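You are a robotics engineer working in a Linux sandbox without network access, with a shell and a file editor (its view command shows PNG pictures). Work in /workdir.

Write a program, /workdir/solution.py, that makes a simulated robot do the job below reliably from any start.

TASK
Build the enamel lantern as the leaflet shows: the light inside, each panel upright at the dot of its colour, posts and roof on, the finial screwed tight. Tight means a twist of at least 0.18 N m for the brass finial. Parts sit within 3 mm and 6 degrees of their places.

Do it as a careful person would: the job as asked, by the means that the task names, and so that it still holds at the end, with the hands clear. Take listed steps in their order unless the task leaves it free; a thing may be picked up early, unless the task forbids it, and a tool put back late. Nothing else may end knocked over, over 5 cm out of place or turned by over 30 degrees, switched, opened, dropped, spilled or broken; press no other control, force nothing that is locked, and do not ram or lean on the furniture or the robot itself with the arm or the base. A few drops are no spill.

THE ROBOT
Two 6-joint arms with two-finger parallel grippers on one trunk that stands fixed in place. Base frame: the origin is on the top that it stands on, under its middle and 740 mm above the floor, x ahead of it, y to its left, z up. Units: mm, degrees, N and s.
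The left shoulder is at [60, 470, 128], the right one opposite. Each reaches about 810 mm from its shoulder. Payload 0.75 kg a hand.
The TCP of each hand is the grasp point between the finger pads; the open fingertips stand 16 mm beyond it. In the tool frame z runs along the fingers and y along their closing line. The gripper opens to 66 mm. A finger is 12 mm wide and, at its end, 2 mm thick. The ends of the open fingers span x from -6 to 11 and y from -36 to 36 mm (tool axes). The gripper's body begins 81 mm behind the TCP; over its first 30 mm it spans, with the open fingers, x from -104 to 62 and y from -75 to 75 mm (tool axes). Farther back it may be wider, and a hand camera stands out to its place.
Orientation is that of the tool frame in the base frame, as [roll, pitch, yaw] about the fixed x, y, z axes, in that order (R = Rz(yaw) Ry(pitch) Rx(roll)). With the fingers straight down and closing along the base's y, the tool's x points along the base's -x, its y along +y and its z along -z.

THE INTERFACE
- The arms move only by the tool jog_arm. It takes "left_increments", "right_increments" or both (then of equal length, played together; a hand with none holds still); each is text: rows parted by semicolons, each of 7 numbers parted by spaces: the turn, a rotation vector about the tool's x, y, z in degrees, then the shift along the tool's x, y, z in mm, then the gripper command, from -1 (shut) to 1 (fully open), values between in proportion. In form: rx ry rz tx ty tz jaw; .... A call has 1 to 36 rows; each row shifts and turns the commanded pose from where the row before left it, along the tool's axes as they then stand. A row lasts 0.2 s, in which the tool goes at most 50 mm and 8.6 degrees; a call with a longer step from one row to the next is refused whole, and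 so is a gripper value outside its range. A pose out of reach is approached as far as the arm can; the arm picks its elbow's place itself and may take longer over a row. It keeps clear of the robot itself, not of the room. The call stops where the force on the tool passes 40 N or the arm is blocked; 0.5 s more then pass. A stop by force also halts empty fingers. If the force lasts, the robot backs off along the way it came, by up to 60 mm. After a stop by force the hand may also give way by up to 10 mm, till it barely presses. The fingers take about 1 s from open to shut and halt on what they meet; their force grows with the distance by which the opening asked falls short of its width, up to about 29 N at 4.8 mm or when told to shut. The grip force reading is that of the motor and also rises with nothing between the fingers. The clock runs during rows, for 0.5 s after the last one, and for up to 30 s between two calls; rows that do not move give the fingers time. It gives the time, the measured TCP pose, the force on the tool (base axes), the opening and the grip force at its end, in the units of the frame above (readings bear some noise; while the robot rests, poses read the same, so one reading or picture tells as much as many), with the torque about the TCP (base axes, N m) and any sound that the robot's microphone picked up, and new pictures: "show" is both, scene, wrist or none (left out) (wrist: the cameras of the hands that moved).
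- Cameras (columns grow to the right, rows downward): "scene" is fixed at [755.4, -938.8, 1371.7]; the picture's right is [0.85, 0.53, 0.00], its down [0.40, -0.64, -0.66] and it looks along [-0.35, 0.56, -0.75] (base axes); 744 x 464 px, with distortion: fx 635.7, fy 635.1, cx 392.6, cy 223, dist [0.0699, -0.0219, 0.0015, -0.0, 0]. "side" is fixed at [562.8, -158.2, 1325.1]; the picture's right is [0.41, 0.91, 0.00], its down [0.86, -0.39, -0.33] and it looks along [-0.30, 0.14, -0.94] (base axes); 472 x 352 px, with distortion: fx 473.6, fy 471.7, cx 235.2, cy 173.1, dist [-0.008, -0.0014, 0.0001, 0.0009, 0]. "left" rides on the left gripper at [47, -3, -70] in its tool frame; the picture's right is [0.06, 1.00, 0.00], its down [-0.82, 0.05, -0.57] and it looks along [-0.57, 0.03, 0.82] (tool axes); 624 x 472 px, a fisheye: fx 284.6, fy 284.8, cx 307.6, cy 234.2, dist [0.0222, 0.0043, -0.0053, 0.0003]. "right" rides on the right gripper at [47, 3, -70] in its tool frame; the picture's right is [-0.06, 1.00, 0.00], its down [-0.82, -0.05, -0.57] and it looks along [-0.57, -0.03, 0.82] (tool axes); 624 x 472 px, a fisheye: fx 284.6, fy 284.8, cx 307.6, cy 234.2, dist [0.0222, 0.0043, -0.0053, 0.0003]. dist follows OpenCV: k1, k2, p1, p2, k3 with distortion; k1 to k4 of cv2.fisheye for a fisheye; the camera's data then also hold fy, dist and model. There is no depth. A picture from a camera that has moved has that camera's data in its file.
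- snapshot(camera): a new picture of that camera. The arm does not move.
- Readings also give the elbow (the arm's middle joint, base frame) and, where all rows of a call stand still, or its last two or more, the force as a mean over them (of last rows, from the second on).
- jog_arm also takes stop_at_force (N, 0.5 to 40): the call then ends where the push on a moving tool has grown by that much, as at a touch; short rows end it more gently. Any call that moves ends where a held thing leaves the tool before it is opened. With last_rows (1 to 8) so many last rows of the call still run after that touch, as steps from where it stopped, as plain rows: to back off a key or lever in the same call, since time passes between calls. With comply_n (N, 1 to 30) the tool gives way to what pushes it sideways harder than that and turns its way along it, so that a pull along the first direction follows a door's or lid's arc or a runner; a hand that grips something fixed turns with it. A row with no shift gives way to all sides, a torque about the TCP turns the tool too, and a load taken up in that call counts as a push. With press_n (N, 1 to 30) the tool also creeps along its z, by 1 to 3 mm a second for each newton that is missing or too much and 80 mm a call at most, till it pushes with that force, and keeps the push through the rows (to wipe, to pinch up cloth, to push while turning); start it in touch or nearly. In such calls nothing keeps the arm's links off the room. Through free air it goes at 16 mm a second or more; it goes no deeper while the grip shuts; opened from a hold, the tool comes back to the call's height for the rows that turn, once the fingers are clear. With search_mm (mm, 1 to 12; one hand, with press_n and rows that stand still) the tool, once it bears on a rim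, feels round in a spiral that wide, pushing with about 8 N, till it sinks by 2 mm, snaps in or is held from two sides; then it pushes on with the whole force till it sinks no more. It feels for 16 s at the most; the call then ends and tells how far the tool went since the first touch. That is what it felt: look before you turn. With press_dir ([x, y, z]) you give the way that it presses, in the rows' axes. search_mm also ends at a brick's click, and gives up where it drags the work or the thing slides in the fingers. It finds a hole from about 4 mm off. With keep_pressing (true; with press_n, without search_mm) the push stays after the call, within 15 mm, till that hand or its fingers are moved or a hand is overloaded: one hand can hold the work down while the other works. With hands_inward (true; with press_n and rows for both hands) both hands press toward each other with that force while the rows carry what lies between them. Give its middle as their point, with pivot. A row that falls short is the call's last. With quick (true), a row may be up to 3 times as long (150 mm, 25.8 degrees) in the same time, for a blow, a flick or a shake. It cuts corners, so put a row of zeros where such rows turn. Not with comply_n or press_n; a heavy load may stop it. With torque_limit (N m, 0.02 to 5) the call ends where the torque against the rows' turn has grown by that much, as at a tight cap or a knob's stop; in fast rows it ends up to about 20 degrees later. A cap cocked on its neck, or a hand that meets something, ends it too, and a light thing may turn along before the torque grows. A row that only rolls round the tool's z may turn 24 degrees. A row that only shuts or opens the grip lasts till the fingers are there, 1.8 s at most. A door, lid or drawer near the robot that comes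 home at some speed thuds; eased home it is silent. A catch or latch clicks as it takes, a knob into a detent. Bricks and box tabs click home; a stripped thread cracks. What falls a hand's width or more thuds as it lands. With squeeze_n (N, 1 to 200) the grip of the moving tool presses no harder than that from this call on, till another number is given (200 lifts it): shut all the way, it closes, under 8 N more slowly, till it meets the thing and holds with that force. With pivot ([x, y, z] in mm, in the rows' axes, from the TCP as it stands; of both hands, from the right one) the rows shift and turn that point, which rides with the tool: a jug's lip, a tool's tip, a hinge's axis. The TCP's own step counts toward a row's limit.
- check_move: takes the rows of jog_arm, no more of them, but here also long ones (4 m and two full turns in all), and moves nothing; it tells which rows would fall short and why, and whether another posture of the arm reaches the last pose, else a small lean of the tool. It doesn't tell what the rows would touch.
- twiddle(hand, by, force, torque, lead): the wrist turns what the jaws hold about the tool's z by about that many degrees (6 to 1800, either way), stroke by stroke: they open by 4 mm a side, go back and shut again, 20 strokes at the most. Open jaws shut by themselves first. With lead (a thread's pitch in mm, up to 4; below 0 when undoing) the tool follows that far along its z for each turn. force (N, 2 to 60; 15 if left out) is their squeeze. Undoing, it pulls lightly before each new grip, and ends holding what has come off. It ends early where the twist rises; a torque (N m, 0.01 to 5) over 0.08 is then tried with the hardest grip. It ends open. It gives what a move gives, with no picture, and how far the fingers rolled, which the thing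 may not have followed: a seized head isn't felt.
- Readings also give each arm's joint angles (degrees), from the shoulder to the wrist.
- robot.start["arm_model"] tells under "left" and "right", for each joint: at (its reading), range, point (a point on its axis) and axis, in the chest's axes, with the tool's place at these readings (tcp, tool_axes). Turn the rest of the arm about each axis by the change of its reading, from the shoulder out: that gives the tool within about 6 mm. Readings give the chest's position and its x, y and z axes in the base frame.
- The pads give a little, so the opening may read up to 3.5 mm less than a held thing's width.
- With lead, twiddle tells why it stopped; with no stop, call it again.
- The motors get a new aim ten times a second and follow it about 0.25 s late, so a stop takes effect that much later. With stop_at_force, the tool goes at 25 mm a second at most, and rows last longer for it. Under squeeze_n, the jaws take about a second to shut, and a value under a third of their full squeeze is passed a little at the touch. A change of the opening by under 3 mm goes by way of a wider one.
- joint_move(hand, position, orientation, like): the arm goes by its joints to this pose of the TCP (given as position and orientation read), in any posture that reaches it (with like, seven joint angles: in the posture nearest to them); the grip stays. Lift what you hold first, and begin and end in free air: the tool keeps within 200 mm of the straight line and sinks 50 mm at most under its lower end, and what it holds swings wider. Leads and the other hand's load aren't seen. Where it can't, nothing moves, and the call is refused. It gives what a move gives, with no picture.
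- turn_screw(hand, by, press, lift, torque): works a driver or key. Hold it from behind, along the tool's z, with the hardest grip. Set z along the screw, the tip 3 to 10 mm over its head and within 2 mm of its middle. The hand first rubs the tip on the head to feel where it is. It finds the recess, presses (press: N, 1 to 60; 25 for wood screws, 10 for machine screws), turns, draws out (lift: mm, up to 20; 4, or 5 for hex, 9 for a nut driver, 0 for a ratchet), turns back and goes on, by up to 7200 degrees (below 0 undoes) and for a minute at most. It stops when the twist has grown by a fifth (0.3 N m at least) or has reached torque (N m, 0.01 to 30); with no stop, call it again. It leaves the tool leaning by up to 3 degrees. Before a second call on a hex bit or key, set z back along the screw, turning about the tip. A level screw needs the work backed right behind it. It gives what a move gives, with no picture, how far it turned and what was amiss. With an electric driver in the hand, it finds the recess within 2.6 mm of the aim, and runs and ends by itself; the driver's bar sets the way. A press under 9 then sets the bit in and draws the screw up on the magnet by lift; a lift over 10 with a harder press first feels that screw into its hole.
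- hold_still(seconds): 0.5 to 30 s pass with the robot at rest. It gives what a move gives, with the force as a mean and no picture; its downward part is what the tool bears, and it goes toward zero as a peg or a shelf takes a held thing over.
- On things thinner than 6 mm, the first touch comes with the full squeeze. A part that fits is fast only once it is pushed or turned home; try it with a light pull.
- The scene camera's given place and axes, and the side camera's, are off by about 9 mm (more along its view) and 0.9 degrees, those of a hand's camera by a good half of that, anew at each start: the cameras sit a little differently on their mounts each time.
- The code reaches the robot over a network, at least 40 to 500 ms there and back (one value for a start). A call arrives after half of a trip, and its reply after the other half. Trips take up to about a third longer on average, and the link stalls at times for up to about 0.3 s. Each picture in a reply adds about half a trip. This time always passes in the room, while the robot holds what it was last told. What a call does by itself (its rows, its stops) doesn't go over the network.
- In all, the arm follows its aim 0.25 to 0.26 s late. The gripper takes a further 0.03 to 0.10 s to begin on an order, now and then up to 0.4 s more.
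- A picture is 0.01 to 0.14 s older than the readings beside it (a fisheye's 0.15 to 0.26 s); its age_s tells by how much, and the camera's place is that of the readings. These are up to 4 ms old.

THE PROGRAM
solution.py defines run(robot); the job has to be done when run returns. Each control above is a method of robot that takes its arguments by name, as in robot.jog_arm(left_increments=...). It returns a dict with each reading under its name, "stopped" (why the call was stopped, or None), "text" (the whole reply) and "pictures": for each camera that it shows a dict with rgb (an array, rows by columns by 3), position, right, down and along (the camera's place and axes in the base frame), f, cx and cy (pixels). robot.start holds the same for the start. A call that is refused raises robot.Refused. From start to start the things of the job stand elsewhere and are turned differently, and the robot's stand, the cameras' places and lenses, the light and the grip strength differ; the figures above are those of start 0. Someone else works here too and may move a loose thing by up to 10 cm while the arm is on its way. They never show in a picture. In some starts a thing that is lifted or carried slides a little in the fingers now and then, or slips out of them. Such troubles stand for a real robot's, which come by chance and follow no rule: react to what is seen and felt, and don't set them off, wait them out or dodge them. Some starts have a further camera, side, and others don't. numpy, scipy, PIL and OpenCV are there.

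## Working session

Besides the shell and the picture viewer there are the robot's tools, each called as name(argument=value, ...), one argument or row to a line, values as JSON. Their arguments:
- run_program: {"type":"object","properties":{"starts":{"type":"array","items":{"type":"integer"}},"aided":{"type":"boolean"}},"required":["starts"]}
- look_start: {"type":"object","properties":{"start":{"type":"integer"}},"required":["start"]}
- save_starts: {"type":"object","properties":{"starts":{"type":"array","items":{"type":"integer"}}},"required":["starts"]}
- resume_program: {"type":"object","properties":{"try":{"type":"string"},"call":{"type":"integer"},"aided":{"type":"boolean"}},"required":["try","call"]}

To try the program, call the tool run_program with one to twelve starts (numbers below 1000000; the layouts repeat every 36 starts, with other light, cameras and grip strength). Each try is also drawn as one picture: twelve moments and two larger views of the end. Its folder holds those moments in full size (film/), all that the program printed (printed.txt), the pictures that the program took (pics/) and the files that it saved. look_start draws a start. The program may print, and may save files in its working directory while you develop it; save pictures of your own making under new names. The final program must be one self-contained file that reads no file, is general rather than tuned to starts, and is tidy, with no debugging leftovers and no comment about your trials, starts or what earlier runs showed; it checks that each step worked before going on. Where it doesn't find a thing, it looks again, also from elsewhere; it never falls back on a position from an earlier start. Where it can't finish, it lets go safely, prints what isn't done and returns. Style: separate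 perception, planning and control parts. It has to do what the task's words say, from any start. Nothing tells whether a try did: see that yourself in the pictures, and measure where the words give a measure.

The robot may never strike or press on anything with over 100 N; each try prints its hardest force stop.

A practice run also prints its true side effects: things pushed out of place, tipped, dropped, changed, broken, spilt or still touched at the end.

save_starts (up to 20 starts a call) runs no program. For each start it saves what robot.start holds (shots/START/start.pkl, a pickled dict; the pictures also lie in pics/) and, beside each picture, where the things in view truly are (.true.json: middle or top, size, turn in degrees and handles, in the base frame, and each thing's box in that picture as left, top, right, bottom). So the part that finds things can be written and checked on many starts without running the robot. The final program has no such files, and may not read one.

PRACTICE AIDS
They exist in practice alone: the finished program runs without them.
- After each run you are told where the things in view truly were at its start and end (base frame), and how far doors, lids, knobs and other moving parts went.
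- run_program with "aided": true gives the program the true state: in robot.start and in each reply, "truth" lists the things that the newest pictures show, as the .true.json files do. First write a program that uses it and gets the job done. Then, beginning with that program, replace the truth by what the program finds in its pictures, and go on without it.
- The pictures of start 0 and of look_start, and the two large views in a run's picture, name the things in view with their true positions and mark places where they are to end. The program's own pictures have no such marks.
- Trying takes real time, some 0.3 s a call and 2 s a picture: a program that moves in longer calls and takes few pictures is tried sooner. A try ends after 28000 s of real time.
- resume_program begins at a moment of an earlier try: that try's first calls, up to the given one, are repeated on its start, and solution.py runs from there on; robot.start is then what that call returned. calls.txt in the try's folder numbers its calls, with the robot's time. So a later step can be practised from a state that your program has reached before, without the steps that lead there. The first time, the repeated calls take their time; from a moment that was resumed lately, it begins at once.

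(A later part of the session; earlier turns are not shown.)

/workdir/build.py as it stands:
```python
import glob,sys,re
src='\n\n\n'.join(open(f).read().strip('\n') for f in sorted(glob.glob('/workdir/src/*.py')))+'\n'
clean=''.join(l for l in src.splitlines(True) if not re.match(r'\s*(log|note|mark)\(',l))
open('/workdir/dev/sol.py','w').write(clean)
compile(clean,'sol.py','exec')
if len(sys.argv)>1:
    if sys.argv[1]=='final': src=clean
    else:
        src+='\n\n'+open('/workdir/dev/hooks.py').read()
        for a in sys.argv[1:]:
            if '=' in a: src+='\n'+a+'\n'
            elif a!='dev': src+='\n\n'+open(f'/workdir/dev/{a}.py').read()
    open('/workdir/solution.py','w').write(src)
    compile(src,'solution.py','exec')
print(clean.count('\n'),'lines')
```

```bash
cd /workdir; cat src/80_fitting.py
```

```text
# ----------------------------------------------------------------------------------------------
# Control: handling the parts
# ----------------------------------------------------------------------------------------------

class Fitter:
    """Moves parts with the hand that is at work: into its fingers, and from there to the table or to their seats."""
    # Where a part is aimed, about its seat, till it goes in.
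    PROBES = [0 * X, 0 * X, *(r * heading(a + 30 * r) for r in (1.8, 3.6) for a in (0, 180, 60, 240, 120, 300))]

    def __init__(self, surveyor):
        self.surveyor, self.world = surveyor, surveyor.world
        self.seat, self.spin = None, np.eye(4)  # where the load is to go, and its turn about its axis there

    @property
    def hand(self):
        return self.surveyor.hand

    def arrive(self, pose):
        return self.hand.arrive(self.hand.router(self.world), pose)

    def sight(self, thing, view):
        """Finds a thing anew from above, just before it is taken."""
        part = thing.part
        if thing.pose[2, 2] > 0.99:
            spread, pivot = np.minimum(part.slop, (2, 2, 5, 4, 4, 2)), None
        else:
            spread, pivot = (1.5, 1.5, 3, 4, 4, 1.5), frame(position=thing.middle)
        seen = track(part, thing.pose, view, spread, pivot, self.world.solids(thing))
        note('pick', view, part, seen.pose)
        log('pick', thing, seen.colours, seen.outline, twist(inv(thing.pose) @ seen.pose))
        if seen.outline < 0.15 or seen.outline < 0.38 and seen.colours < max(0.15, 0.6 - seen.outline):
            thing.seat, thing.lost = None, True
            raise Trouble(f"the {thing} is not where it was")
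        thing.pose = seen.pose

    def pick(self, thing, hold):
        """Takes the thing by this hold and lifts it."""
        hand, part = self.hand, thing.part
        hand.asked_opening = part.opening
        self.sight(thing, self.arrive(way_down(thing.pose @ hold)[0]))
        for heed in (1, 0.5, 0.5, 0.5):
            hand.run_in(way_down(thing.pose @ hold), heed=heed)
            miss = inv(thing.pose @ hold) @ hand.pose
            log('  at grasp', twist(miss))
            if norm(miss[:3, 3] / part.leeway) < 1:
                break
        hand.set_opening(0)
        hand.thing, hand.held, hand.imprint = thing, squared(part, inv(hand.pose) @ thing.pose), None
        if not hand.firm:
            hand.set_opening(part.opening)
            raise Trouble(f"the {thing} is not in the fingers")
        if thing.seat is None:
            thing.home, height = thing.pose, RUN_UP
        else:
            thing.seat, height = None, part.entry + part.run_up
        self.see_load(hand.rise(height, look=True))
        self.check_grip()

    def check_grip(self):
        if not self.hand.firm:
            raise Trouble(f"the {self.hand.thing} has slid too far in the fingers")

    def see_load(self, view, hemmed_in=False, at_rest=False):
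        """Finds how the load lies in the hand; it may have slid.  Hemmed in by other parts it is
        easily mistaken, so there only a plain sight counts for that.  It is at rest if it has
        been neither carried nor pushed since it was last seen."""
        hand, thing, part = self.hand, self.hand.thing, self.hand.thing.part
        if not hand.loaded:
            raise Trouble(f"the {thing} is not in the fingers")
        pads, blockers = view.tool @ frame(position=PAD), self.world.solids(thing)
        gives = part.creep if at_rest else part.give, np.maximum(part.give, (0, 5, 0, 5, 0, 7))
        seen, slid = (track(part, view.tool @ hand.held, view, give, pads, blockers, hand.imprint) for give in gives)
        if slid.outline > max(seen.outline + 0.15, 0.5 * hemmed_in):
            log('  wider', seen.colours, seen.outline, slid.colours, slid.outline, twist(inv(seen.pose) @ slid.pose))
            seen = slid
        note('held', view, part, seen.pose)
        log('  held', hand.opening, seen.colours, seen.outline, (inv(view.tool) @ seen.pose)[:3, 3], twist(inv(view.tool @ hand.held) @ seen.pose)[[0, 1, 5]])
        if max(seen.colours, seen.outline) < 0.15:
            raise Trouble(f"the {thing} does not lie in the hand as it should")
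        hand.held, thing.pose = inv(view.tool) @ seen.pose, seen.pose
        if hand.imprint is None and isinstance(part, Panel):
            hand.imprint, = imprints(part, seen.pose[None], view)

    def plan_way(self, way):
        hand = self.hand
        spin = plan_delivery(hand.arm, self.world, hand.thing, hand.held, hand.joints, way, self.spin)
        if spin is None:
            raise Trouble(f"the {hand.thing} cannot be brought there as it is held")
        self.spin = spin

    def set_down(self, place):
        """Stands the load at a place on the table, or on the tray if there is one."""
        hand, thing = self.hand, self.hand.thing

        def above(height):
            return shifted(place, height * Z) @ self.spin @ inv(hand.held)

        self.plan_way(way_down(place, RUN_UP + TRAY_TOP))
        self.see_load(self.arrive(above(RUN_UP + TRAY_TOP)))
        hand.run_in([above(RUN_UP + TRAY_TOP), above(2 * TRAY_TOP)])
        for level in (TRAY_TOP, 0):
            hand.slide([above(level - 5)], 2.5, heed=0)
            rest = (hand.pose @ hand.held)[:3, 3]
            log('  set down', level, rest)
            if rest[2] - place[2, 3] > level - 2:
                break
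        hand.pause()
        hand.set_opening(thing.part.opening)
        thing.pose, hand.thing = frame((place @ self.spin)[:3, :3], rest), None
        hand.rise(RUN_UP)

    def put_back(self):
        """Sets the load down at a free spot, else where it came from."""
        hand, thing = self.hand, self.hand.thing
        ways = itertools.islice(free_spots(self.world, thing, [np.eye(4)]), 0 if thing.part is ROOF else 30)
        self.set_down(next((way[-1] for way in ways
                            if plan_delivery(hand.arm, self.world, thing, hand.held, hand.joints, way, self.spin)
                            is not None), thing.home))

    def over_seat(self, offset):
        """The tool's pose that puts the load at this offset from its seat."""
        return self.world.base_pose @ self.seat @ frame(position=offset) @ self.spin @ inv(self.hand.held)

    def placement(self):
        """The load's pose in the frame of its seat."""
        return inv(self.world.base_pose @ self.seat) @ self.hand.pose @ self.hand.held

    def offset(self):
        return self.placement()[:3, 3]

    def see_both(self, view, hemmed_in=True, at_rest=False):
        """Finds the load and the lantern in one view, unless the load hides it."""
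        hand, thing = self.hand, self.hand.thing
        self.see_load(view, hemmed_in, at_rest)
        self.check_grip()
        if thing.part is LIGHT:
            thing.pose = light_slant(thing.pose, view)
            hand.held = inv(view.tool) @ thing.pose
        if thing.part is not ROOF:
            self.surveyor.see_lantern(view)
        log('   seen', self.offset())

    def take_aim(self, aim):
        """Runs in toward the seat till the load hovers over this point of it, or as near as a few
        runs bring it.  A part that has to pass between others tries that out beside them first."""
        part = self.hand.thing.part
        for count, aside in enumerate([part.aside / 2] * bool(part.aside) + [0] * 5):
            offsets = [pose[:3, 3] for pose in way_in(part, frame(position=aim + aside * X))[:3]]
            view = self.hand.run_in([self.over_seat(offset) for offset in offsets], heed=0.5 if count else 1, look=True)
            self.see_both(view, at_rest=count > 0)
            if not aside and norm((self.offset() - offsets[-1]) * [1, 1, 0.3]) < 1 + 0.15 * count:
                return

    def lead_in(self, seat):
        """Carries the load to its seat in the base and starts it in."""
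        hand, part = self.hand, self.hand.thing.part
        self.seat, way = seat, way_in(part, self.world.base_pose @ seat)
        self.plan_way(way)
        log(' insert', hand.thing, hand.side, hand.reach(self.over_seat((0, 0, 0))), angle_between(hand.held[:3, 2], -Z))
        view = hand.travel(hand.router(self.world), hand.reach(way[0] @ self.spin @ inv(hand.held)), look=True)
        self.see_both(view, hemmed_in=False)
        ahead = unit((inv(way[0]) @ hand.pose)[:3, 0] * [-1, -1, 0])
        for aim in self.PROBES:
            self.take_aim(aim + part.beyond * ahead)
            hand.sink(self.offset()[2] - part.entry + 8, 2.5)
            log('   tried', self.offset(), hand.reply[hand.side + '_force'])
            depth = part.entry - self.offset()[2]
            if depth > part.bite:
                return
            hand.sink(-18, 4)
            if depth < -2 * HOVER:
                break  # it has met something above its seat's rim
        raise Trouble(f"the {hand.thing} does not go in")

    def put_home(self):
        """Lowers the load that is started in, lets go of it and checks that it sits there."""
        hand, world, thing, part = self.hand, self.world, self.hand.thing, self.hand.thing.part
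        x, y, _ = self.offset() / 2
        for again in (0, 1, 1):
            heights = [self.offset()[2] + 4] * 2 * again + [part.release]
            view = hand.slide([self.over_seat((x, y, z)) for z in heights], 4, heed=0, look=True)
            with contextlib.suppress(Trouble):  # the seat now guides it, and it is checked once it is let go
                self.see_both(view)
            log('   home', self.offset(), hand.reply[hand.side + '_force'], bearing((inv(self.spin) @ self.placement())[:3, 0]))
            stuck = self.offset()[2] > max(part.release, 0) + part.short
            turned = part is ROOF and abs(bearing((inv(self.spin) @ self.placement())[:3, 0])) > 2.2
            if not stuck and not turned:
                break
        if stuck:
            hand.rise(part.entry + part.run_up - self.offset()[2])
            raise Trouble(f"the {thing} does not go all the way in")
        hand.set_opening(part.width + 5)
        world.set_seat(thing, world.base_pose @ self.seat @ self.spin)
        hand.thing = None
        view = hand.rise(part.run_up, look=True)
        if part is not ROOF:
            self.surveyor.see_lantern(view)
        seen = track(part, thing.pose, view, [2, 4, 2, 1, 1, 4], thing.pose, world.thing_solids(thing))
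        note('done', view, part, seen.pose)
        log('  RELEASED', seen.colours, seen.outline, twist(inv(thing.pose) @ seen.pose))
        if max(seen.colours, seen.outline) > 0.15 and -4.5 < seen.pose[2, 3] - thing.pose[2, 3] < 6:
            return
        if isinstance(part, (Panel, Post)):  # these are hard to make out from straight above
            self.surveyor.audit()
        else:
            thing.seat, thing.lost = None, True
            raise Trouble(f"the {thing} does not sit in its place")

    def straighten(self, panel):
        """Brings a leaning panel upright between the fingers, which stop just short of gripping it."""
        side, hold = plan_approach(self.surveyor.arms(), self.world, panel, way_down(panel.pose), Panel.STRADDLES,
                                   Panel.STRADDLE)
        hand = self.surveyor.use(side)
        hand.asked_opening = Panel.STRADDLE
        self.surveyor.see_lantern(self.arrive(way_down(panel.pose @ hold)[0]))
        hand.run_in(way_down(panel.pose @ hold))
        for gap in (8, 11.5, 15, 24):
            hand.set_opening(gap + 10 * abs(hold[2, 1]))
        hand.rise(RUN_UP)

    def back_off(self):
        """Gets the hand clear after a mishap; a load that has left the fingers counts as lost."""
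        hand = self.hand
        hand.imprint = None
        if hand.thing is not None and not hand.loaded:
            hand.thing.lost, hand.thing = True, None
        elif hand.thing is None and hand.asked_opening == 0:
            hand.set_opening(hand.opening + 8)
        if hand.router(self.world).clearance(hand.joints) < TRANSIT_MARGIN or any(t.lost for t in self.world.things):
            hand.rise(2 * RUN_UP)


class Screwer:
    """Turns the finial, which sits on the start of its thread, down and tight."""
    SEATED = ROOF.SEAT + ROOF.height + 5.5  # below this height the finial may be on the roof
    TIGHT, ENOUGH = 0.27, 0.2  # the twist aimed at, and the least that is accepted, in N m
    # Where its foot is held in the tool frame, and how far off it may be.  A deep grip slips later.
    SHALLOW, DEEP = ((2.5, 0, 20), (1.5, 1.5, 1.7)), ((2.5, 0, 18.6), (1.7, 1.8, 1.2))

    def __init__(self, surveyor, finial):
        self.surveyor, self.world, self.hand, self.finial = surveyor, surveyor.world, surveyor.hand, finial
        self.first, self.last = wrist_range(self.hand.arm, self.grip(self.SHALLOW[0]))
        self.frictions = []  # the wrist's own, felt while it turns back

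    def grip(self, foot):
        """The tool's pose that has the finial's foot at this point, with the hand turned as it is."""
        rotation = tool_rotation(bearing(-self.hand.arm.pose(self.hand.aim)[:3, 0]))
        return frame(rotation, self.finial.pose[:3, 3] - rotation @ foot)

    def regrip(self, foot, leeway):
        """Opens, turns back and grips the finial anew; returns where it lies in the tool frame."""
        hand, finial = self.hand, self.finial
        hand.set_opening(FINIAL.opening)
        angle = self.first - hand.wrist
        hand.roll(angle, 20)
        if angle < -8:
            self.frictions.append(-hand.twisting)
        turned = self.grip(foot)[:3, :3]
        for heed in (1, 0.6, 0.5, 0.5, 0.5, 0.5, 0.5):
            view = hand.run_in(way_down(frame(turned, finial.pose[:3, 3] - turned @ foot), 12), heed=heed, look=True)
            self.surveyor.see_lantern(view)
            seen = track(FINIAL, finial.pose, view, (0.2, 0.2, 0.2, 2, 2, 1))
            place = (inv(view.tool) @ seen.pose)[:3, 3]
            note('screw', view, FINIAL, seen.pose)
            log('  regrip', seen.outline, place, (inv(self.world.base_pose) @ seen.pose)[:3, 3])
            if seen.outline < 0.35:
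                raise Trouble("the finial is not where it was")
            self.world.set_seat(finial, seen.pose)
            if norm((place - foot) / leeway) < 1:
                hand.set_opening(0)
                if abs(hand.opening - FINIAL.width + 1) > 2:
                    raise Trouble("the finial is not in the fingers")
                return place * [1, 0, 1]
        raise Trouble("the fingers do not get round the finial")

    def run_down(self):
        """Turns stroke by stroke till the finial meets the roof."""
        hand, finial = self.hand, self.finial
        stroke = self.last - self.first
        lead = FINIAL.PITCH * stroke / 360
        for _ in range(int(12 / lead)):
            about = self.regrip(*self.SHALLOW)
            push = 3 * (finial.seat[2, 3] > FINIAL.THREAD_START - 1.5)
            try:
                hand.roll(self.last - hand.wrist, 8, about, lead + push, torque_limit=0.13)
                self.world.set_seat(finial, shifted(finial.pose, -lead * Z))
                log('  stroke', hand.twisting, finial.seat[2, 3])
            except Stop as stop:
                if "torque" not in str(stop):
                    raise
                if finial.seat[2, 3] < self.SEATED:
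                    return
        raise Trouble("the finial does not go down its thread")

    def tighten(self):
        """Turns in small steps and feels the twist after each; returns the most that it held twice running."""
        hand, best = self.hand, 0
        for grip_place in (self.SHALLOW, self.DEEP, self.DEEP, self.DEEP):
            about, twists = self.regrip(*grip_place), [0]
            friction = np.clip(np.median(self.frictions or [0.15]), 0.07, 0.2)
            for _ in range(10):
                hand.roll(5, 2, about)
                twists.append(hand.twisting - friction)
                best = max(best, np.mean(twists[-2:]))
                log('  twist', twists[-1], friction, hand.opening, hand.reply.get('heard'))
                if best >= self.TIGHT:
                    return best
        return best

    def screw(self):
        self.run_down()
        reached = self.tighten()
        self.hand.set_opening(FINIAL.opening)
        self.hand.rise(2 * FINIAL.run_up)
        if reached < self.ENOUGH:
            raise Trouble(f"the finial takes a twist of only {reached:.2f} N m")
        return reached
```

```bash
cd /workdir; cat src/90_job.py; cat dev/hooks.py
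```

```text
# ----------------------------------------------------------------------------------------------
# The job
# ----------------------------------------------------------------------------------------------

MISHAP = Trouble, ValueError, cv2.error  # a step that did not work out, or a fit that has broken down


class Job:
    """Does what is to be done next by the state of the world, so that it goes on from any mishap."""
    MISHAPS_IN_A_ROW, MISHAPS_IN_ALL = 5, 20

    def __init__(self, robot):
        self.hands = {side: Hand(robot, side) for side in ("right", "left")}
        self.arms = {side: hand.arm for side, hand in self.hands.items()}
        for hand in self.hands.values():
            calibrate_mount(hand.arm, [hand.view()])
        self.world = World()
        self.surveyor = Surveyor(self.hands, self.world)
        self.fitter = Fitter(self.surveyor)
        self.steps, self.twist, self.checked = None, None, False
        self.mishaps = 0  # since the last step that worked

    def fetch(self, part, way):
        """Gets a part of this kind into a hand that can lead it along the way."""
        world, surveyor, fitter = self.world, self.surveyor, self.fitter
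        if part in (LIGHT, FINIAL) and world.loose(part)[0].home is None:
            surveyor.locate(world.loose(part)[0])
        for _ in range(3):
            plan = plan_fetch(self.arms.values(), world, world.loose(part), way)
            surveyor.use(plan.side)
            if part in (LIGHT, ROOF) and plan.way is way:  # once in the hand, these hide the rod
                surveyor.see_lantern(fitter.arrive(way[2] @ plan.spin @ plan.hold))
            fitter.pick(plan.thing, plan.hold)
            fitter.spin = plan.spin
            if plan.way is way:
                return
            log('staging', plan.side, plan.way[-1][:3, 3], angle_between(plan.hold[:3, 2], -Z))
            fitter.set_down(plan.way[-1])
        raise Trouble(f"the {part.name} cannot be brought to its place")

    def install(self, part, seat):
        if self.surveyor.hand.thing is None:
            if part is ROOF or part is POST and not self.world.fitted(Post):
                self.set_upright()
            self.fetch(part, way_in(part, self.world.base_pose @ seat))
        self.fitter.lead_in(seat)
        self.fitter.put_home()

    def set_upright(self):
        """Straightens the panels that lean in their slots, till none does."""
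        for _ in range(7):
            leaning = self.surveyor.audit()
            if not leaning:
                return
            for panel in leaning:
                self.fitter.straighten(panel)
        raise Trouble("a panel does not stay upright")

    def fault(self):
        """Looks the roofed lantern over and tells what is wrong with it, if anything."""
        leaning, roof = self.surveyor.audit_roofed(), self.world.roof
        if leaning:
            return f"a {leaning[0]} leans under the roof"
        if norm(roof.seat[:3, 3] - ROOF.SEAT * Z) > 3 or abs(wrapped(bearing(roof.seat[:3, 0]), 60)) > 5:
            return "the roof does not sit in its place"
        return None

    def check_roof(self):
        """Takes the roof off again if anything is wrong under it."""
        fault = self.fault()
        if fault:
            roof = self.world.roof
            way = way_down(roof.home, RUN_UP + TRAY_TOP)
            plan = plan_transfer(self.arms.values(), self.world, [roof], way, ROOF.grips, 2)
            if plan is not None:
                self.surveyor.use(plan.side)
                self.fitter.pick(roof, plan.hold)
            raise Trouble(fault)
        self.checked = True

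    def screw(self):
        """Screws the finial tight with the hand that is over it, else with one that reaches it."""
        finial, = self.world.fitted(Finial)
        way = way_down(finial.pose, FINIAL.run_up)
        if norm((self.surveyor.hand.pose - way[0] @ FINIAL.grips[0])[:3, 3]) > 15:
            choices = [(0, grip) for grip in FINIAL.grips]
            side, hold = plan_approach(self.surveyor.arms(), self.world, finial, way, choices, FULL_OPENING)
            self.surveyor.use(side).asked_opening = FULL_OPENING
            self.surveyor.see_lantern(self.fitter.arrive(way[0] @ hold))
        self.twist = Screwer(self.surveyor, finial).screw()

    def recover(self):
        """Gets clear after a mishap and finds out where things are now."""
        world, surveyor, hand = self.world, self.surveyor, self.surveyor.hand
        self.fitter.back_off()
        if hand.thing is not None and (self.mishaps > hand.thing.part.retries or not hand.firm):
            self.fitter.put_back()
        surveyor.find_lantern()
        for thing in [thing for thing in world.things if thing.lost]:
            self.account_for(thing)

    def account_for(self, thing):
        """Finds a lost thing.  A panel or post that was last seen over its seat may have dropped into it."""
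        if isinstance(thing.part, (Panel, Post)) and self.take_as_seated(thing, (12, 12, 60)):
            with contextlib.suppress(Trouble):
                self.surveyor.audit()
        if thing.lost:
            self.surveyor.locate(thing)
            self.take_as_seated(thing, (4, 4, 4))

    def take_as_seated(self, thing, leeway):
        """Gives an upright thing the open seat that it is this near to; tells if there is one."""
        for part, seat in self.open_steps():
            seat = self.world.base_pose @ seat
            off = inv(seat) @ thing.pose
            if part is thing.part and norm(off[:3, 3] / leeway) < 1 and off[2, 2] > 0.98:
                self.world.set_seat(thing, nearest_turn(seat, thing.pose, part.turns[1]))
                thing.lost = False
                return True
        return False

    def open_steps(self):
        return [(part, seat) for part, seat in self.steps if self.world.is_open(part, seat)]

    def advance(self):
        """Does the next step."""
        if self.steps is None:
            self.surveyor.calibrate()
            self.surveyor.take_stock()
            self.steps = leaflet_steps(self.world, self.arms)
            return
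        mark(self)
        if self.mishaps:
            self.recover()
        if self.world.roof and not self.checked:
            self.check_roof()
        elif self.open_steps():
            self.install(*self.open_steps()[0])
        else:
            self.screw()

    def build(self):
        """Builds the lantern; raises the last mishap when they get too many."""
        spare = self.MISHAPS_IN_ALL
        while self.twist is None:
            try:
                self.advance()
                self.mishaps = 0
            except MISHAP as trouble:
                log('MISHAP', trouble, '' if isinstance(trouble, Trouble) else 'CRASH ' + _tb.format_exc())
                self.mishaps, spare = self.mishaps + 1, spare - 1
                if self.mishaps >= self.MISHAPS_IN_A_ROW or not spare:
                    raise
                print(f"Trying again: {trouble}.")
        mark(self)
        fault = self.fault()
        if fault:
            raise Trouble(fault)

    def clear_away(self):
        """Puts back what is still in the hand and takes the hand out of the way."""
        hand = self.surveyor.hand
        if self.steps is not None:
            self.fitter.back_off()
        if hand.thing is not None:
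            self.fitter.put_back()
        self.surveyor.park()

    def left_undone(self):
        if self.steps is None:
            return ["all of it"]
        undone = [f"fitting a {part.name}" for part, _ in self.open_steps()]
        return undone + ["tightening the finial"] * (not self.twist)


def run(robot):
    job = Job(robot)
    try:
        job.build()
        print(f"The lantern is built; its finial took a twist of {job.twist:.2f} N m.")
    except MISHAP as trouble:
        print(f"The lantern is not finished: {trouble}.  Not done: {', '.join(job.left_undone()) or 'mending that'}.")
    try:
        job.clear_away()
    except MISHAP as trouble:
        print(f"The hand could not be taken clear: {trouble}.")
# ---------------- development hooks
import pickle as _pk, time as _tm, traceback as _tb, sys as _sys, os as _os
cv2.setNumThreads(1)
np.set_printoptions(precision=2, suppress=True, linewidth=220)
_S = dict(n=0, calls=0, t=0, truth=None, t0=_tm.time(), job=None)
def log(*a):
    with open('log.txt', 'a') as f: print(f"[{_S['calls']} t{_S['t']:.0f} v{_S['n']-1}]", *[round(float(x),2) if isinstance(x,(float,np.floating)) else x for x in a], file=f)
def note(kind, view, *sp):
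    _pk.dump([(s.name, p) for s, p in zip(sp[::2], sp[1::2])], open(f'v/{view.n}.note', 'wb'))
def _leans(T):
    T = T['things'] if isinstance(T, dict) else T
    b = [t for t in T if 'base' in t['name']]
    if b: _S['b'] = np.array(b[0]['centre'])
    if 'b' not in _S: return
    L = _S.setdefault('L', {}); ch = False
    for t in T:
        d = np.array(t['centre']) - _S['b']
        if 'panel' in t['name'] and norm(d[:2]) < 70 and t['centre'][2] < 76.5:
            k = int(bearing(d) % 360 // 10 * 10); k = min(list(L) + [k], key=lambda j: abs(wrapped(j - k)) - 25 * (j in L)); x = round(norm(d[:2]) - 57.15)
            if abs(L.get(k, 99) - x) > 1: L[k] = x; ch = True
    if ch: log('LEANS', L)
_play = Hand.play
def _p(self, path, heed=1.0, **k):
    a, sl = self.aim, self.slack
    r = _play(self, path, heed, **k)
    with open('moves.txt', 'a') as f: print(_S['calls'], self.arm.sign, heed, len(path), self.opening, *np.r_[a, path[-1], self.joints, sl, self.slack].round(3), file=f)
    return r
Hand.play = _p
class _Spy:
    def __init__(s, r): s._r = r; s.start = r.start; s.Refused = r.Refused
    def __getstate__(s): return {}
    def __getattr__(s, k):
        if k.startswith('_'): raise AttributeError(k)
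        f = getattr(s._r, k)
        def g(**kw):
            t0 = _tm.time(); r = f(**kw); _S['calls'] += 1; _S['t'] = r.get('t', _S['t'])
            if r.get('truth'): _S['truth'] = r['truth']; _leans(r['truth'])
            with open('replies.txt', 'a') as o: print(_S['calls'], k, round(_tm.time() - t0, 1), {a: b for a, b in kw.items() if 'incr' not in a}, r['text'].replace('\n', ' | '), file=o)
            if r.get('stopped'): log('STOPPED', r['stopped'])
            return r
        return g
_view = Hand.view
def _v(self):
    v = _view(self); v.n = _S['n']; _S['n'] += 1
    _os.makedirs('v', exist_ok=True)
    a = self.arm
    _pk.dump(dict(side=self.side, joints=self.joints, opening=self.opening, pic=self.reply['pictures'][self.side], truth=self.reply.get('truth'),
                  cal=(a.offsets, a.shift, a.mount), t=_S['t']), open(f'v/{v.n}.pkl', 'wb'))
    return v
Hand.view = _v
_cal = Surveyor.calibrate
def _c(s):
    _cal(s)
    _pk.dump({k: (h.arm.offsets, h.arm.shift, h.arm.mount) for k, h in s.hands.items()} | {'base': s.world.base_pose}, open('cal.pkl', 'wb'))
Surveyor.calibrate = _c
_PARTS = {p.name: p for p in (LIGHT, FINIAL, POST, ROOF, *PANELS.values())}
def mark(job):
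    w = job.world
    st = dict(hands={k: (h.arm.offsets, h.arm.shift, h.arm.mount, h.aim, h.slack, h.asked_opening) for k, h in job.hands.items()},
              base=w.base_pose, dots=w.dots, clutter=[tuple(s) for s in w.clutter],
              things=[dict(vars(t), part=t.part.name) for t in w.things], calls=_S['calls'],
              busy=job.surveyor.hand.side, spots=w.spots, loads={k: (w.things.index(f.thing), f.held) for k, f in job.hands.items() if f.thing},
              job=(job.twist, job.checked, job.mishaps, job.fitter.spin), steps=[(p.name, s) for p, s in job.steps])
    _os.makedirs('m', exist_ok=True); _pk.dump(st, open(f"m/{_S['calls']}.pkl", 'wb')); log('MARK')
def restore(job, st):
    w = job.world
    for k, h in job.hands.items(): h.arm.offsets, h.arm.shift, h.arm.mount, h.aim, h.slack, h.asked_opening = st['hands'][k]
    w.base_pose, w.dots, w.clutter = st['base'], st['dots'], [Solid(*s) for s in st['clutter']]
    w.anchor = shifted(levelled(w.base_pose), -w.base_pose[2, 3] * Z)
    w.things = [Thing(**{k: v for k, v in dict(t, part=_PARTS[(t.get('colour', '') + ' ' + t['part']).strip()]).items() if k != 'colour'}) for t in st['things']]
    for k, (i, held) in st['loads'].items(): job.hands[k].thing, job.hands[k].held = w.things[i], held
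    _S['calls'] = st['calls']; job.surveyor.hand = job.hands[st.get('busy') or 'right']; w.spots = st.get('spots', np.load('/workdir/dev/spots.npy'))
    _pk.dump({k: (h.arm.offsets, h.arm.shift, h.arm.mount) for k, h in job.hands.items()} | {'base': w.base_pose}, open('cal.pkl', 'wb'))
    job.steps = [(_PARTS[n], s) for n, s in st['steps']] if 'steps' in st else leaflet_steps(w, job.arms)
    if 'job' in st: job.twist, job.checked, job.mishaps, job.fitter.spin = st['job']
RESUME = None
def resumed(job): job.build(); log('twist', job.twist); job.clear_away()
_run = run
def run(robot):
    try:
        if RESUME:
            r, c = RESUME.split(':')
            robot = _Spy(robot); s0 = _pk.load(open('/workdir/shots/0/start.pkl', 'rb'))
            real = robot.start; robot.start = s0
            job = Job(robot); robot.start = real
            for h in job.hands.values(): h.read(real)
            restore(job, _pk.load(open(f'/workdir/runs/{r}/m/{c}.pkl', 'rb')))
            resumed(job)
        else: _run(_Spy(robot))
    except Trouble as e: log('TROUBLE', e)
    except Exception: log('EXC', _tb.format_exc()[-700:])
    log('END real', round(_tm.time() - _S['t0']), 'cpu', round(_tm.process_time()))
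```

```bash
cd /workdir; cat src/40_perception.py | sed -n 1,420p
```

```text
# ----------------------------------------------------------------------------------------------
# Perception
# ----------------------------------------------------------------------------------------------

def sample(image, pixels):
    """The image's values at pixels given as an array of rows by columns by 2."""
    return cv2.remap(image, pixels.astype(np.float32), None, cv2.INTER_LINEAR, borderMode=cv2.BORDER_REPLICATE)


def hue_within(hue, low, high, soft):
    return ramp(abs(wrapped(hue - (low + high) / 2)), (high - low) / 2 + soft, (high - low) / 2)


# How much a pixel looks like each material, from its hue, saturation and value.
COLOURS = {
    "brass": lambda h, s, v: hue_within(h, 30, 62, 8) * ramp(s, 0.3, 0.5) * ramp(v, 0.15, 0.3),
    "gleam": lambda h, s, v: ramp(v - cv2.GaussianBlur(v, (0, 0), 3), -0.02, 0.12),
    "grey": lambda h, s, v: np.maximum(ramp(s, 0.22, 0.12), ramp(v, 0.3, 0.2)),
    "red": lambda h, s, v: hue_within(h, -14, 12, 8) * ramp(s, 0.25, 0.45) * ramp(v, 0.1, 0.2),
    "lacquer": lambda h, s, v: hue_within(h, -14, 8, 14) * ramp(s, 0.3, 0.55) * ramp(v, 0.03, 0.08),
    "blue": lambda h, s, v: hue_within(h, 215, 260, 12) * ramp(s, 0.25, 0.45) * ramp(v, 0.05, 0.12),
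    "teal": lambda h, s, v: hue_within(h, 158, 195, 10) * ramp(s, 0.35, 0.6) * ramp(v, 0.05, 0.12),
    "cream": lambda h, s, v: hue_within(h, 33, 65, 10) * ramp(s, 0.55, 0.42) * ramp(s, 0.03, 0.1) * ramp(v, 0.4, 0.55),
    "pale": lambda h, s, v: (ramp(s, 0.5, 0.38) * ramp(v, 0.5, 0.68)
                             * (1 - hue_within(h, 100, 180, 20) * ramp(s, 0.1, 0.2))),
    "yellow": lambda h, s, v: hue_within(h, 38, 62, 8) * ramp(s, 0.2, 0.4) * ramp(v, 0.12, 0.25),
    "enamel": lambda h, s, v: np.max([COLOURS[name](h, s, v) for name in ("brass", "blue", "teal")], 0),
}
ENAMELS = tuple(PANELS)
LEANS = sorted(np.arange(-8, 8.1, 0.25), key=abs)


class View:
    """A hand camera's picture and where it was taken."""

    def __init__(self, arm, joints, opening, picture):
        self.arm, self.joints, self.opening = arm, joints, opening
        self.rgb = np.asarray(picture["rgb"], np.float32)
        self.focal = np.array([picture["f"], picture["fy"]])
        self.centre = np.array([picture["cx"], picture["cy"]])
        self.distortion = np.r_[np.asarray(picture["dist"])[::-1], 1]
        self.colours = {}
        self.refresh()

    def refresh(self):
        """Takes over the arm's present calibration."""
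        self.tool = self.arm.pose(self.joints)
        self.camera = self.tool @ self.arm.mount
        self.eye = self.camera[:3, 3]
        blind = np.ones(self.rgb.shape[:2], np.uint8)
        cv2.circle(blind, tuple(map(int, self.centre)), int(1.14 * self.focal[0]), 0, -1)
        blind[[0, -1]] = blind[:, [0, -1]] = 1
        self.field = 1 - cv2.dilate(blind, np.ones((9, 9))).astype(np.float32)
        for outline in Fingers(self.opening).outlines():
            cv2.fillPoly(blind, [np.round(self.project(carry(self.tool, outline))).astype(np.int32)], 1)
        self.clear = 1 - cv2.dilate(blind, np.ones((9, 9))).astype(np.float32)

    def project(self, points):
        seen = (points - self.eye) @ self.camera[:3, :3]
        radius = np.hypot(seen[..., 0], seen[..., 1]) + 1e-9
        angle = np.minimum(np.arctan2(radius, seen[..., 2]), 1.7)
        scale = angle * np.polyval(self.distortion, angle * angle) / radius
        return seen[..., :2] * scale[..., None] * self.focal + self.centre

    def shows(self, points, blockers=()):
        """Which points are in the picture and hidden neither by a finger nor by these solids."""
        pixels = self.project(points)[None]
        between = abs((points - self.tool[:3, 3]) @ self.tool[:3, 1]) < self.opening / 2 + 2
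        shown = np.where(between, sample(self.field, pixels)[0], sample(self.clear, pixels)[0]) > 0.5
        for solid in blockers:
            shown &= ~solid.hides(self.eye, points)
        return shown

    def edges_of(self, shape, pose, blockers):
        edges = shape.edges(carry(inv(pose), self.eye))
        return edges.where(self.shows(carry(pose, edges.points), blockers)) if len(edges.points) else edges

    def colour(self, name):
        if name not in self.colours:
            smooth = cv2.GaussianBlur(self.rgb / 255, (0, 0), 0.7)
            hsv = cv2.split(cv2.cvtColor(smooth, cv2.COLOR_RGB2HSV))
            self.colours[name] = COLOURS[name](*hsv).astype(np.float32)
        return self.colours[name]

    @cached_property
    def detail(self):
        """The picture's fine pattern, whatever the light."""
        shade = np.log(self.rgb + 20)
        return np.tanh(6 * (cv2.GaussianBlur(shade, (0, 0), 0.8) - cv2.GaussianBlur(shade, (0, 0), 3)))

    def normals(self, edges, pose):
        """The edges' pixels, and the outward normals there."""
        pixels = self.project(carry(pose, edges.points))
        along = unit(self.project(carry(pose, edges.points + 0.05 * edges.along)) - pixels)
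        outward = self.project(carry(pose, edges.points + 0.05 * edges.outward)) - pixels
        normals = along[:, ::-1] * [-1, 1]
        return pixels, normals * np.where((normals * outward).sum(1) < 0, -1, 1)[:, None]

    def find_edges(self, edges, pixels, normals, reach):
        """Seeks an edge along each normal: how far off it lies in pixels, and its contrast."""
        step, span = 0.25, 3
        offsets = np.arange(-reach - 1, reach + 1.01, step)
        across = normals[:, None, ::-1] * [-1, 1]
        line = pixels[:, None] + offsets[:, None] * normals[:, None]
        profile = sum(cv2.remap(self.rgb, (line + k * across).astype(np.float32), None, cv2.INTER_CUBIC,
                                borderMode=cv2.BORDER_REPLICATE) for k in (-1, 0, 1)) / 3
        drop = edges.drop((profile[:, :-2 * span] - profile[:, 2 * span:]).swapaxes(0, 1)).T
        offsets = offsets[span:-span]
        middle = drop[:, 1:-1]
        peaks = np.where((middle >= drop[:, :-2]) & (middle > drop[:, 2:]), middle, 0)
        best = (peaks * np.exp(-0.5 * (offsets[1:-1] / (0.8 * reach)) ** 2)).argmax(1)
        rows = np.arange(len(best))
        before, at, after = (drop[rows, best + k] for k in range(3))
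        fine = np.clip(0.5 * (before - after) / np.minimum(before - 2 * at + after, -1e-6), -1, 1)
        return offsets[best + 1] + step * fine, peaks[rows, best]


class Fit(namedtuple("Fit", "pose sought share support information")):
    """sought: the number of edge samples in view; share: the part of them that were found where the
    pose puts them; support: their number, weighed by how sharp and how near they are; information:
    the inverse covariance of the pose's twist about the pivot."""

    @property
    def confirms(self):
        return self.share > 0.45 and self.support > 15

    @property
    def refutes(self):
        return self.share < 0.35 and self.sought > 60


WIDE = (7, 5, 4, 3, 2, 1.5, 1.5)  # how far from a shape its edges are sought, round by round, in pixels


def fit_edges(shape, guess, views, spread, reaches=WIDE, blockers=(), pivot=None, masked=True):
    """Moves a shape from the guess till its edges lie on those in the views.

    The pose is expected to differ from the guess by a twist of about `spread`, in the frame `pivot`
    (else its own)."""
    pivot = guess if pivot is None else pivot
    inner, state = inv(pivot) @ guess, np.zeros(6)
    information = stiffness = np.diag(1 / np.square(spread))
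    noise = 0.5 if len(views) == 1 else 1.0
    errors, sought = np.zeros(0), 0
    for step, reach in enumerate(reaches):
        pose = pivot @ motion(state) @ inner
        if step in (0, 3):
            shown = [view.edges_of(shape, pose, blockers) if masked else shape.edges(None) for view in views]
        matches, sought = [], sum(len(edges.points) for edges in shown)
        for view, edges in zip(views, shown):
            if len(edges.points):
                pixels, normals = view.normals(edges, pose)
                offsets, contrast = view.find_edges(edges, pixels, normals, reach)
                good = contrast > 9
                matches.append((view, edges.points[good], (pixels + offsets[:, None] * normals)[good],
                                normals[good], ramp(contrast[good], 0, 35)))
        if not sum(len(match[1]) for match in matches):
            return Fit(pose, sought, 0.0, 0, stiffness)

        moved = np.array([pivot @ motion(state + nudge) @ inner for nudge in 0.01 * np.eye(7, 6, -1)])
        misses = np.hstack([((view.project(carry_each(moved, points)) - pixels) * normals).sum(2)
                            for view, points, pixels, normals, _ in matches])
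        errors, slopes = misses[0], (misses[1:] - misses[0]).T / 0.01
        trust = np.concatenate([match[4] for match in matches])
        change = np.zeros(6)
        for scale in (0.6, 0.4, 0.3, 0.25, 0.25):
            weights = trust / (1 + ((errors + slopes @ change) / (2 * noise * scale * reach)) ** 2) / noise ** 2
            information = slopes.T @ (weights[:, None] * slopes) + stiffness
            change = -np.linalg.solve(information, slopes.T @ (weights * errors) + stiffness @ state)
        state, errors = state + change, errors + slopes @ change
    support = trust @ np.exp(-0.5 * (errors / noise) ** 2)
    share = (abs(errors) < 1.5 * noise).sum() / sought
    return Fit(pivot @ motion(state) @ inner, sought, share, support, information)


def search(marks, views, stances, low, high, step=2.5, known=(), count=4, apart=10):
    """The best places for a shape's marks between two corners (x, y), as a list of poses.

    Each stance is a pose at x = y = 0.  The outlines of the known solids are left out of the pictures."""
    margin = int(max(norm(carry(stance, points)[:, :2], axis=1).max()
                     for stance in stances for _, _, points in marks) / step) + 2
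    xs, ys = (np.arange(a - margin * step, b + (margin + 1) * step, step) for a, b in zip(low, high))
    cells = np.stack(np.meshgrid(xs, ys, [0.0], indexing="ij"), -1)[:, :, 0]
    size = len(xs) - 2 * margin, len(ys) - 2 * margin
    masks = [uncovered(view, known) for view in views]
    names = sorted({name for name, _, _ in marks})
    layers = {}

    def layer(level):
        if level not in layers:
            pixels = [view.project(cells + level * step * Z) for view in views]
            seen = [sample(mask, p) for mask, p in zip(masks, pixels)]
            total = np.maximum(sum(seen), min(2, len(views)))
            layers[level] = {name: sum(s * sample(view.colour(name), p)
                                       for view, p, s in zip(views, pixels, seen)) / total for name in names}
        return layers[level]

    scores = np.zeros((len(stances), *size), np.float32)
    for score, stance in zip(scores, stances):
        for name, weight, points in marks:
            places = np.round(carry(stance, points) / step).astype(int) + [margin, margin, 0]
            score += weight / len(places) * sum(layer(k)[name][i:i + size[0], j:j + size[1]] for i, j, k in places)
    cells, found = cells[margin:-margin, margin:-margin], []
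    while len(found) < count and scores.max() > 0:
        index, i, j = np.unravel_index(scores.argmax(), scores.shape)
        found.append(shifted(stances[index], cells[i, j]))
        near = norm(cells - cells[i, j], axis=2) < apart
        for score, stance in zip(scores, stances):
            if angle_between(stance[:3, 2], stances[index][:3, 2]) < 20:
                score[near] = 0
    return found


def marks_score(marks, poses, views, masks):
    """For each pose of a shape, how well the views show the colours that mark it."""
    scores = np.zeros(len(poses))
    for name, weight, points in marks:
        pixels = [view.project(carry_each(poses, points)) for view in views]
        seen = [sample(mask, p) for mask, p in zip(masks, pixels)]
        shown = sum(s * sample(view.colour(name), p) for view, p, s in zip(views, pixels, seen))
        scores += weight * (shown / np.maximum(sum(seen), min(2, len(views)))).mean(1)
    return scores


def face_pixels(points, poses, view):
    """For each pose of a panel, where the view shows these points of its near face."""
    behind = ((view.eye - poses[:, :3, 3]) * poses[:, :3, 0]).sum(1) < 0
    return view.project(carry_each(np.where(behind[:, None, None], poses @ spun(180), poses), points))


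def imprints(panel, poses, view):
    """For each pose, the fine pattern that the view shows on the panel's near face, as a unit vector."""
    return unit(sample(view.detail, face_pixels(panel.PATTERN, poses, view)).reshape(len(poses), -1))


def picture_score(panel, poses, view):
    """For each pose, how well the view correlates with the picture on the panel's near face."""
    opponents = np.array([[0.4, 1, 0.6], [0.4, -1, 0.6], [0.4, 0, -1.2]], np.float32)
    seen = sample(view.rgb, face_pixels(panel.FACE, poses, view)).reshape(-1, *panel.picture.shape)
    seen, painted, scores = seen @ opponents, panel.picture[None] @ opponents, 0
    for axes in ((1, 2), 1):  # against the whole face's mean colour, and against each row's
        a, b = (values - values.mean(axes, keepdims=True) for values in (seen, painted))
        scores += 0.5 * (a * b).sum((1, 2, 3)) / np.sqrt((a * a).sum((1, 2, 3)) * (b * b).sum() + 1e3)
    return scores


def outline_score(shape, poses, view, blockers):
    """For each of some poses near the first, how much sharper the view is across the edges than along them."""
    edges = view.edges_of(shape, poses[0], blockers)
    if not len(edges.points):
        return np.zeros(len(poses))
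    normals, pixels = view.normals(edges, poses[0])[1], view.project(carry_each(poses, edges.points))
    across, along = (sample(view.rgb, pixels - step) - sample(view.rgb, pixels + step)
                     for step in (normals, normals[:, ::-1] * [-1, 1]))
    drop = edges.drop(across) - 0.7 * norm(along, axis=2)
    return (drop / (abs(drop) + 25)).mean(1)


def shake(score, centre, width, rounds):
    """Shakes a twist, less and less, toward where it scores best: (score, twist)."""
    chance, scatter = np.random.default_rng(0), np.diag(np.square(width))
    for _ in range(rounds):
        trials = np.vstack([centre, chance.multivariate_normal(centre, scatter, 160)])
        scores = score(trials)
        best = np.argsort(scores)[-16:]
        steps, centre = trials[best] - centre, trials[best].mean(0)
        scatter = 0.25 * scatter + 0.9 * np.cov(steps.T) + 0.1 * steps.T @ steps / len(steps)
    return scores[best].mean(), centre


def polish(shape, pose, views, spread, known=()):
    """Moves a pose to where the shape's marks score best: (score, pose)."""
    masks = [uncovered(view, known) for view in views]
    pivot, inner = pose @ frame(position=shape.middle), frame(position=-shape.middle)
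    score, best = shake(lambda trials: marks_score(shape.marks, pivot @ motions(trials) @ inner, views, masks)
                        - 0.004 * ((trials / spread) ** 2).sum(1), np.zeros(6), spread, 10)
    return score, pivot @ motion(best) @ inner


# colours and outline tell, from 0 to about 1, how much what is seen there looks like the part.
Sighting = namedtuple("Sighting", "pose colours outline")


def track(part, guess, view, spread, pivot=None, blockers=(), imprint=None):
    """Finds a part in one view, where it has moved from the guess by a twist of about `spread` in the
    frame `pivot` (else about its middle).  A panel's imprint from a like view keeps edges that lie
    behind it from being taken for its own."""
    spread = np.array(spread, float)
    pivot = guess @ frame(position=part.middle) if pivot is None else pivot
    inner, weight = inv(pivot) @ guess, 0.3 if part.picture is None else 1.0
    marks, foot = (shown_marks(marks, guess, view, blockers)
                   for marks in (part.marks, part.foot_marks(carry(inv(guess), view.eye))))

    def colours(poses):
        if part.picture is None:
            return marks_score(marks, poses, [view], [view.field])
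        return picture_score(part, poses, view)

    def likeness(poses):
        if imprint is not None:
            return 0.5 * colours(poses) + 1.5 * imprints(part, poses, view) @ imprint
        return weight * colours(poses) + marks_score(foot, poses, [view], [view.field])

    def score(trials):
        poses = pivot @ motions(trials) @ inner
        return (likeness(poses) + 1.5 * outline_score(part, poses, view, blockers)
                - 0.05 * np.log1p(((5 * trials / (spread + 3)) ** 2).sum(1)) - 0.01 * ((trials / spread) ** 2).sum(1))

    trials = np.random.default_rng(0).normal(0, spread, (600, 6))
    scores, starts = likeness(pivot @ motions(trials) @ inner), [np.zeros(6)]
    for _ in range(2):
        starts.append(trials[scores.argmax()])
        scores[norm((trials - starts[-1]) / (spread + 1), axis=1) < 0.8] = -1
    width = np.minimum(spread, 0.7 + spread / 5)
    rough = max((shake(score, start, width, 5) for start in starts), key=lambda found: found[0])[1]
    pose = pivot @ motion(shake(score, rough, width / 3, 3)[1]) @ inner
    if imprint is None:
        pose = fit_edges(part, pose, [view], np.minimum(spread, 0.7), (2, 1.5, 1.5), blockers, pivot).pose
    return Sighting(pose, colours(pose[None])[0], 1.5 * outline_score(part, pose[None], view, blockers)[0])


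def light_slant(pose, view):
    """The pose of the light in the fingers, given one that is right about its top, which shows best."""
    shape, top = HangingLight(), frame(view.tool[:3, :3], carry(pose, LIGHT.height * Z))
    fits = [fit_edges(shape, top @ spun(slant, Y) @ inv(top) @ pose, [view], (1, 3, 1, 2, 1, 2), WIDE[2:], pivot=top)
            for slant in range(-18, 19, 3)]
    return max(fits, key=lambda fit: fit.support).pose


def uncovered(view, solids):
    """The part of a view that shows neither the fingers nor these solids."""
    mask = view.clear.copy()
    for solid in solids:
        hull = cv2.convexHull(np.round(view.project(solid.outline())).astype(np.int32))
        cv2.fillConvexPoly(mask, hull, 0)
        cv2.polylines(mask, [hull], True, 0, 3)
    return mask


def try_place(part, pose, views, known, slop):
    """Refines a place where a part may be: how well it then matches the views, and its pose."""
    score, rough = polish(part, pose, views, slop, known)
    if score < 0.4:
        return 0, pose
    fit = fit_edges(part, rough, views, slop, (9, 6, 4, 3, 2, 1.5), known, rough @ frame(position=part.middle))
    sound = fit.share > 0.35 and angle_between(fit.pose[:3, 2], rough[:3, 2]) < 35
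    return score + fit.share if sound else 0, fit.pose


def is_apart(part, pose, solids):
    return all(solid.distance(carry(pose, part.middle)) > 5 for solid in solids)


def find_parts(part, count, views, stances, low, high, known):
    """The poses of up to so many parts that the known solids do not account for."""
    found, before = [], -1
    while before < len(found) < count:
        before = len(found)
        for pose in search(part.marks, views, stances, low, high, 3.0, known, count + 5, 0.7 * part.width):
            if len(found) < count and is_apart(part, pose, known):
                slop = part.slop if pose[2, 2] > 0.99 else loose_slop(part)
                match, pose = try_place(part, pose, views, known, slop)
                if match > 1:
                    found.append(pose)
                    known = known + [solid.moved(pose) for solid in part.solids]
    return found


def loose_slop(part):
    return np.maximum(part.slop, (8, 8, 0, 4, 4, 4))


def tumble(part, pose, views, known):
    """The best fit of a round part about the middle of this pose, with its axis tried in many directions."""
    middle = frame(position=part.middle)

    def fits(guesses, reaches):
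        return sorted((fit_edges(part, guess, views, part.slop, reaches, known, guess @ middle) for guess in guesses),
                      key=lambda fit: -fit.support)

    tilts = np.degrees(np.arccos(np.linspace(1, -0.43, 60)))
    rough = fits([frame(turn(137.5 * k * Z) @ turn(tilt * Y), carry(pose, part.middle)) @ inv(middle)
                  for k, tilt in enumerate(tilts)], (8, 6, 4, 3))
    return fits([fit.pose for fit in rough[:6]], (6, 4, 3, 2, 1.5, 1.5))[0]


def match_picture(panel, pose, flip, views, known):
    """Turns a panel in its plane and slides it lengthwise to where the views show its picture: how
    well they then match it, and its pose."""
    middle = frame(position=panel.middle)
    poses = np.array([pose @ middle @ shifted(spun(flip, X), shift * Z) @ inv(middle) for shift in range(-36, 37, 2)])
    rough = poses[sum(picture_score(panel, poses, view) for view in views).argmax()]
    fit = fit_edges(panel, rough, views, loose_slop(panel), WIDE[2:], known, rough @ middle)
    return fit.share + max(picture_score(panel, fit.pose[None], view)[0] for view in views), fit.pose


def find_stance(part, near, span, views, known):
    """The pose of a part that may lie any way round, within a span of a point; None if the views show none."""
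    poses = search(part.marks, views, part.rests(fallen=True), near[:2] - span, near[:2] + span, known=known, count=12)
    tried = [try_place(part, pose, views, known, loose_slop(part)) for pose in poses if is_apart(part, pose, known)]
    if part.picture is not None:
        tried = [match_picture(part, pose, flip, views, known) for match, pose in tried if match for flip in (0, 180)]
    match, pose = max(tried, key=lambda result: result[0], default=(0, None))
    log('  stance', match)
    if match >= 1 and part.topples:
        fit = tumble(part, pose, views, known)
        log('  tumble', fit.share, fit.support)
        match, pose = 2 * fit.share, fit.pose
    if match < 1:
        return None
    if pose[2, 2] > 0 and norm(pose[:2, 2]) * part.height < 5:
        return levelled(pose @ frame(position=part.middle)) @ frame(position=-part.middle)
    return pose


def find_pushed(shape, pose, view, riders, known):
    """The pose of the base or the roof, which may have been pushed along the table with the parts
    that ride on it, each given with its pose on the shape; None if the view does not show it."""
    def fit_at(guess):
        blockers = known + [solid.moved(guess @ seat) for part, seat in riders for solid in part.solids]
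```

```bash
cd /workdir; ls runs/051_start196/pics | head -130 | tr '\n' ' '; cat runs/051_start196/pics/0*_right.json | head -c 900
```

```text
000_left.json 000_left.png 000_right.json 000_right.png 000_scene.json 000_scene.png 000_side.json 000_side.png 002_right.json 002_right.png 004_right.json 004_right.png 005_right.json 005_right.png 007_right.json 007_right.png 009_right.json 009_right.png 010_right.json 010_right.png 012_right.json 012_right.png 013_right.json 013_right.png 015_right.json 015_right.png 016_right.json 016_right.png 018_right.json 018_right.png 019_right.json 019_right.png 022_left.json 022_left.png 024_left.json 024_left.png 025_left.json 025_left.png 027_left.json 027_left.png 028_left.json 028_left.png 030_left.json 030_left.png 031_left.json 031_left.png 033_left.json 033_left.png 034_left.json 034_left.png 036_left.json 036_left.png 037_left.json 037_left.png 039_left.json 039_left.png 042_right.json 042_right.png 043_right.json 043_right.png 045_right.json 045_right.png 046_right.json 046_right.png 047_right.json 047_right.png 049_right.json 049_right.png 050_right.json 050_right.png 052_right.json 052_right.png 053_right.json 053_right.png 055_right.json 055_right.png 056_right.json 056_right.png 057_right.json 057_right.png 060_left.json 060_left.png 061_left.json 061_left.png 063_left.json 063_left.png 064_left.json 064_left.png 066_left.json 066_left.png 067_left.json 067_left.png 068_left.json 068_left.png 070_left.json 070_left.png 071_left.json 071_left.png 072_left.json 072_left.png 074_left.json 074_left.png 075_left.json 075_left.png 078_right.json 078_right.png 079_right.json 079_right.png 080_right.json 080_right.png 083_right.json 083_right.png 085_right.json 085_right.png 089_right.json 089_right.png 090_right.json 090_right.png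 092_right.json 092_right.png 093_right.json 093_right.png 097_right.json 097_right.png 099_right.json 099_right.png 102_right.json 102_right.png 103_right.json 103_right.png {"position": [224.3, -89.6, 336.0], "right": [0.0523, 0.9984, -0.0201], "down": [0.8234, -0.0317, 0.5665], "along": [0.565, -0.0462, -0.8238], "f": 284.6, "cx": 307.6, "cy": 234.2, "fy": 284.8, "dist": [0.0222, 0.0043, -0.0053, 0.0003], "model": "fisheye", "age_s": 0.209}{"position": [115.2, -54.5, 321.4], "right": [-0.4514, 0.8923, -0.0079], "down": [0.7261, 0.3724, 0.578], "along": [0.5186, 0.2552, -0.816], "f": 284.6, "cx": 307.6, "cy": 234.2, "fy": 284.8, "dist": [0.0222, 0.0043, -0.0053, 0.0003], "model": "fisheye", "age_s": 0.207}{"position": [130.3, -96.1, 317.0], "right": [0.1014, 0.9351, 0.3396], "down": [0.8593, -0.2544, 0.4439], "along": [0.5014, 0.2468, -0.8292], "f": 284.6, "cx": 307.6, "cy": 234.2, "fy": 284.8, "dist": [0.0222, 0.0043, -0.0053, 0.0003], "model": "fisheye", "age_s": 0.208}{"position": [239.7, -91.6, 327.4], "right": [0.196, 0.942, 0.2725], "down": [0.9644, -
```

```bash
cd /workdir; python3 build.py dev; python3 - <<'E'
from PIL import Image, ImageDraw
import glob,os
fs=sorted(glob.glob('runs/051_start196/pics/*_right.png'))
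fs=[f for f in fs if 92<=int(os.path.basename(f)[:3])<=118]
print([os.path.basename(f) for f in fs])
W=Image.new('RGB',(416*4,315*((len(fs)+3)//4)))
for i,f in enumerate(fs):
    im=Image.open(f).resize((416,315));ImageDraw.Draw(im).text((5,5),os.path.basename(f));W.paste(im,(i%4*416,i//4*315))
W.save('pics/m.png')
E
```

```text
2635 lines
['092_right.png', '093_right.png', '097_right.png', '099_right.png', '102_right.png', '103_right.png', '118_right.png']
```

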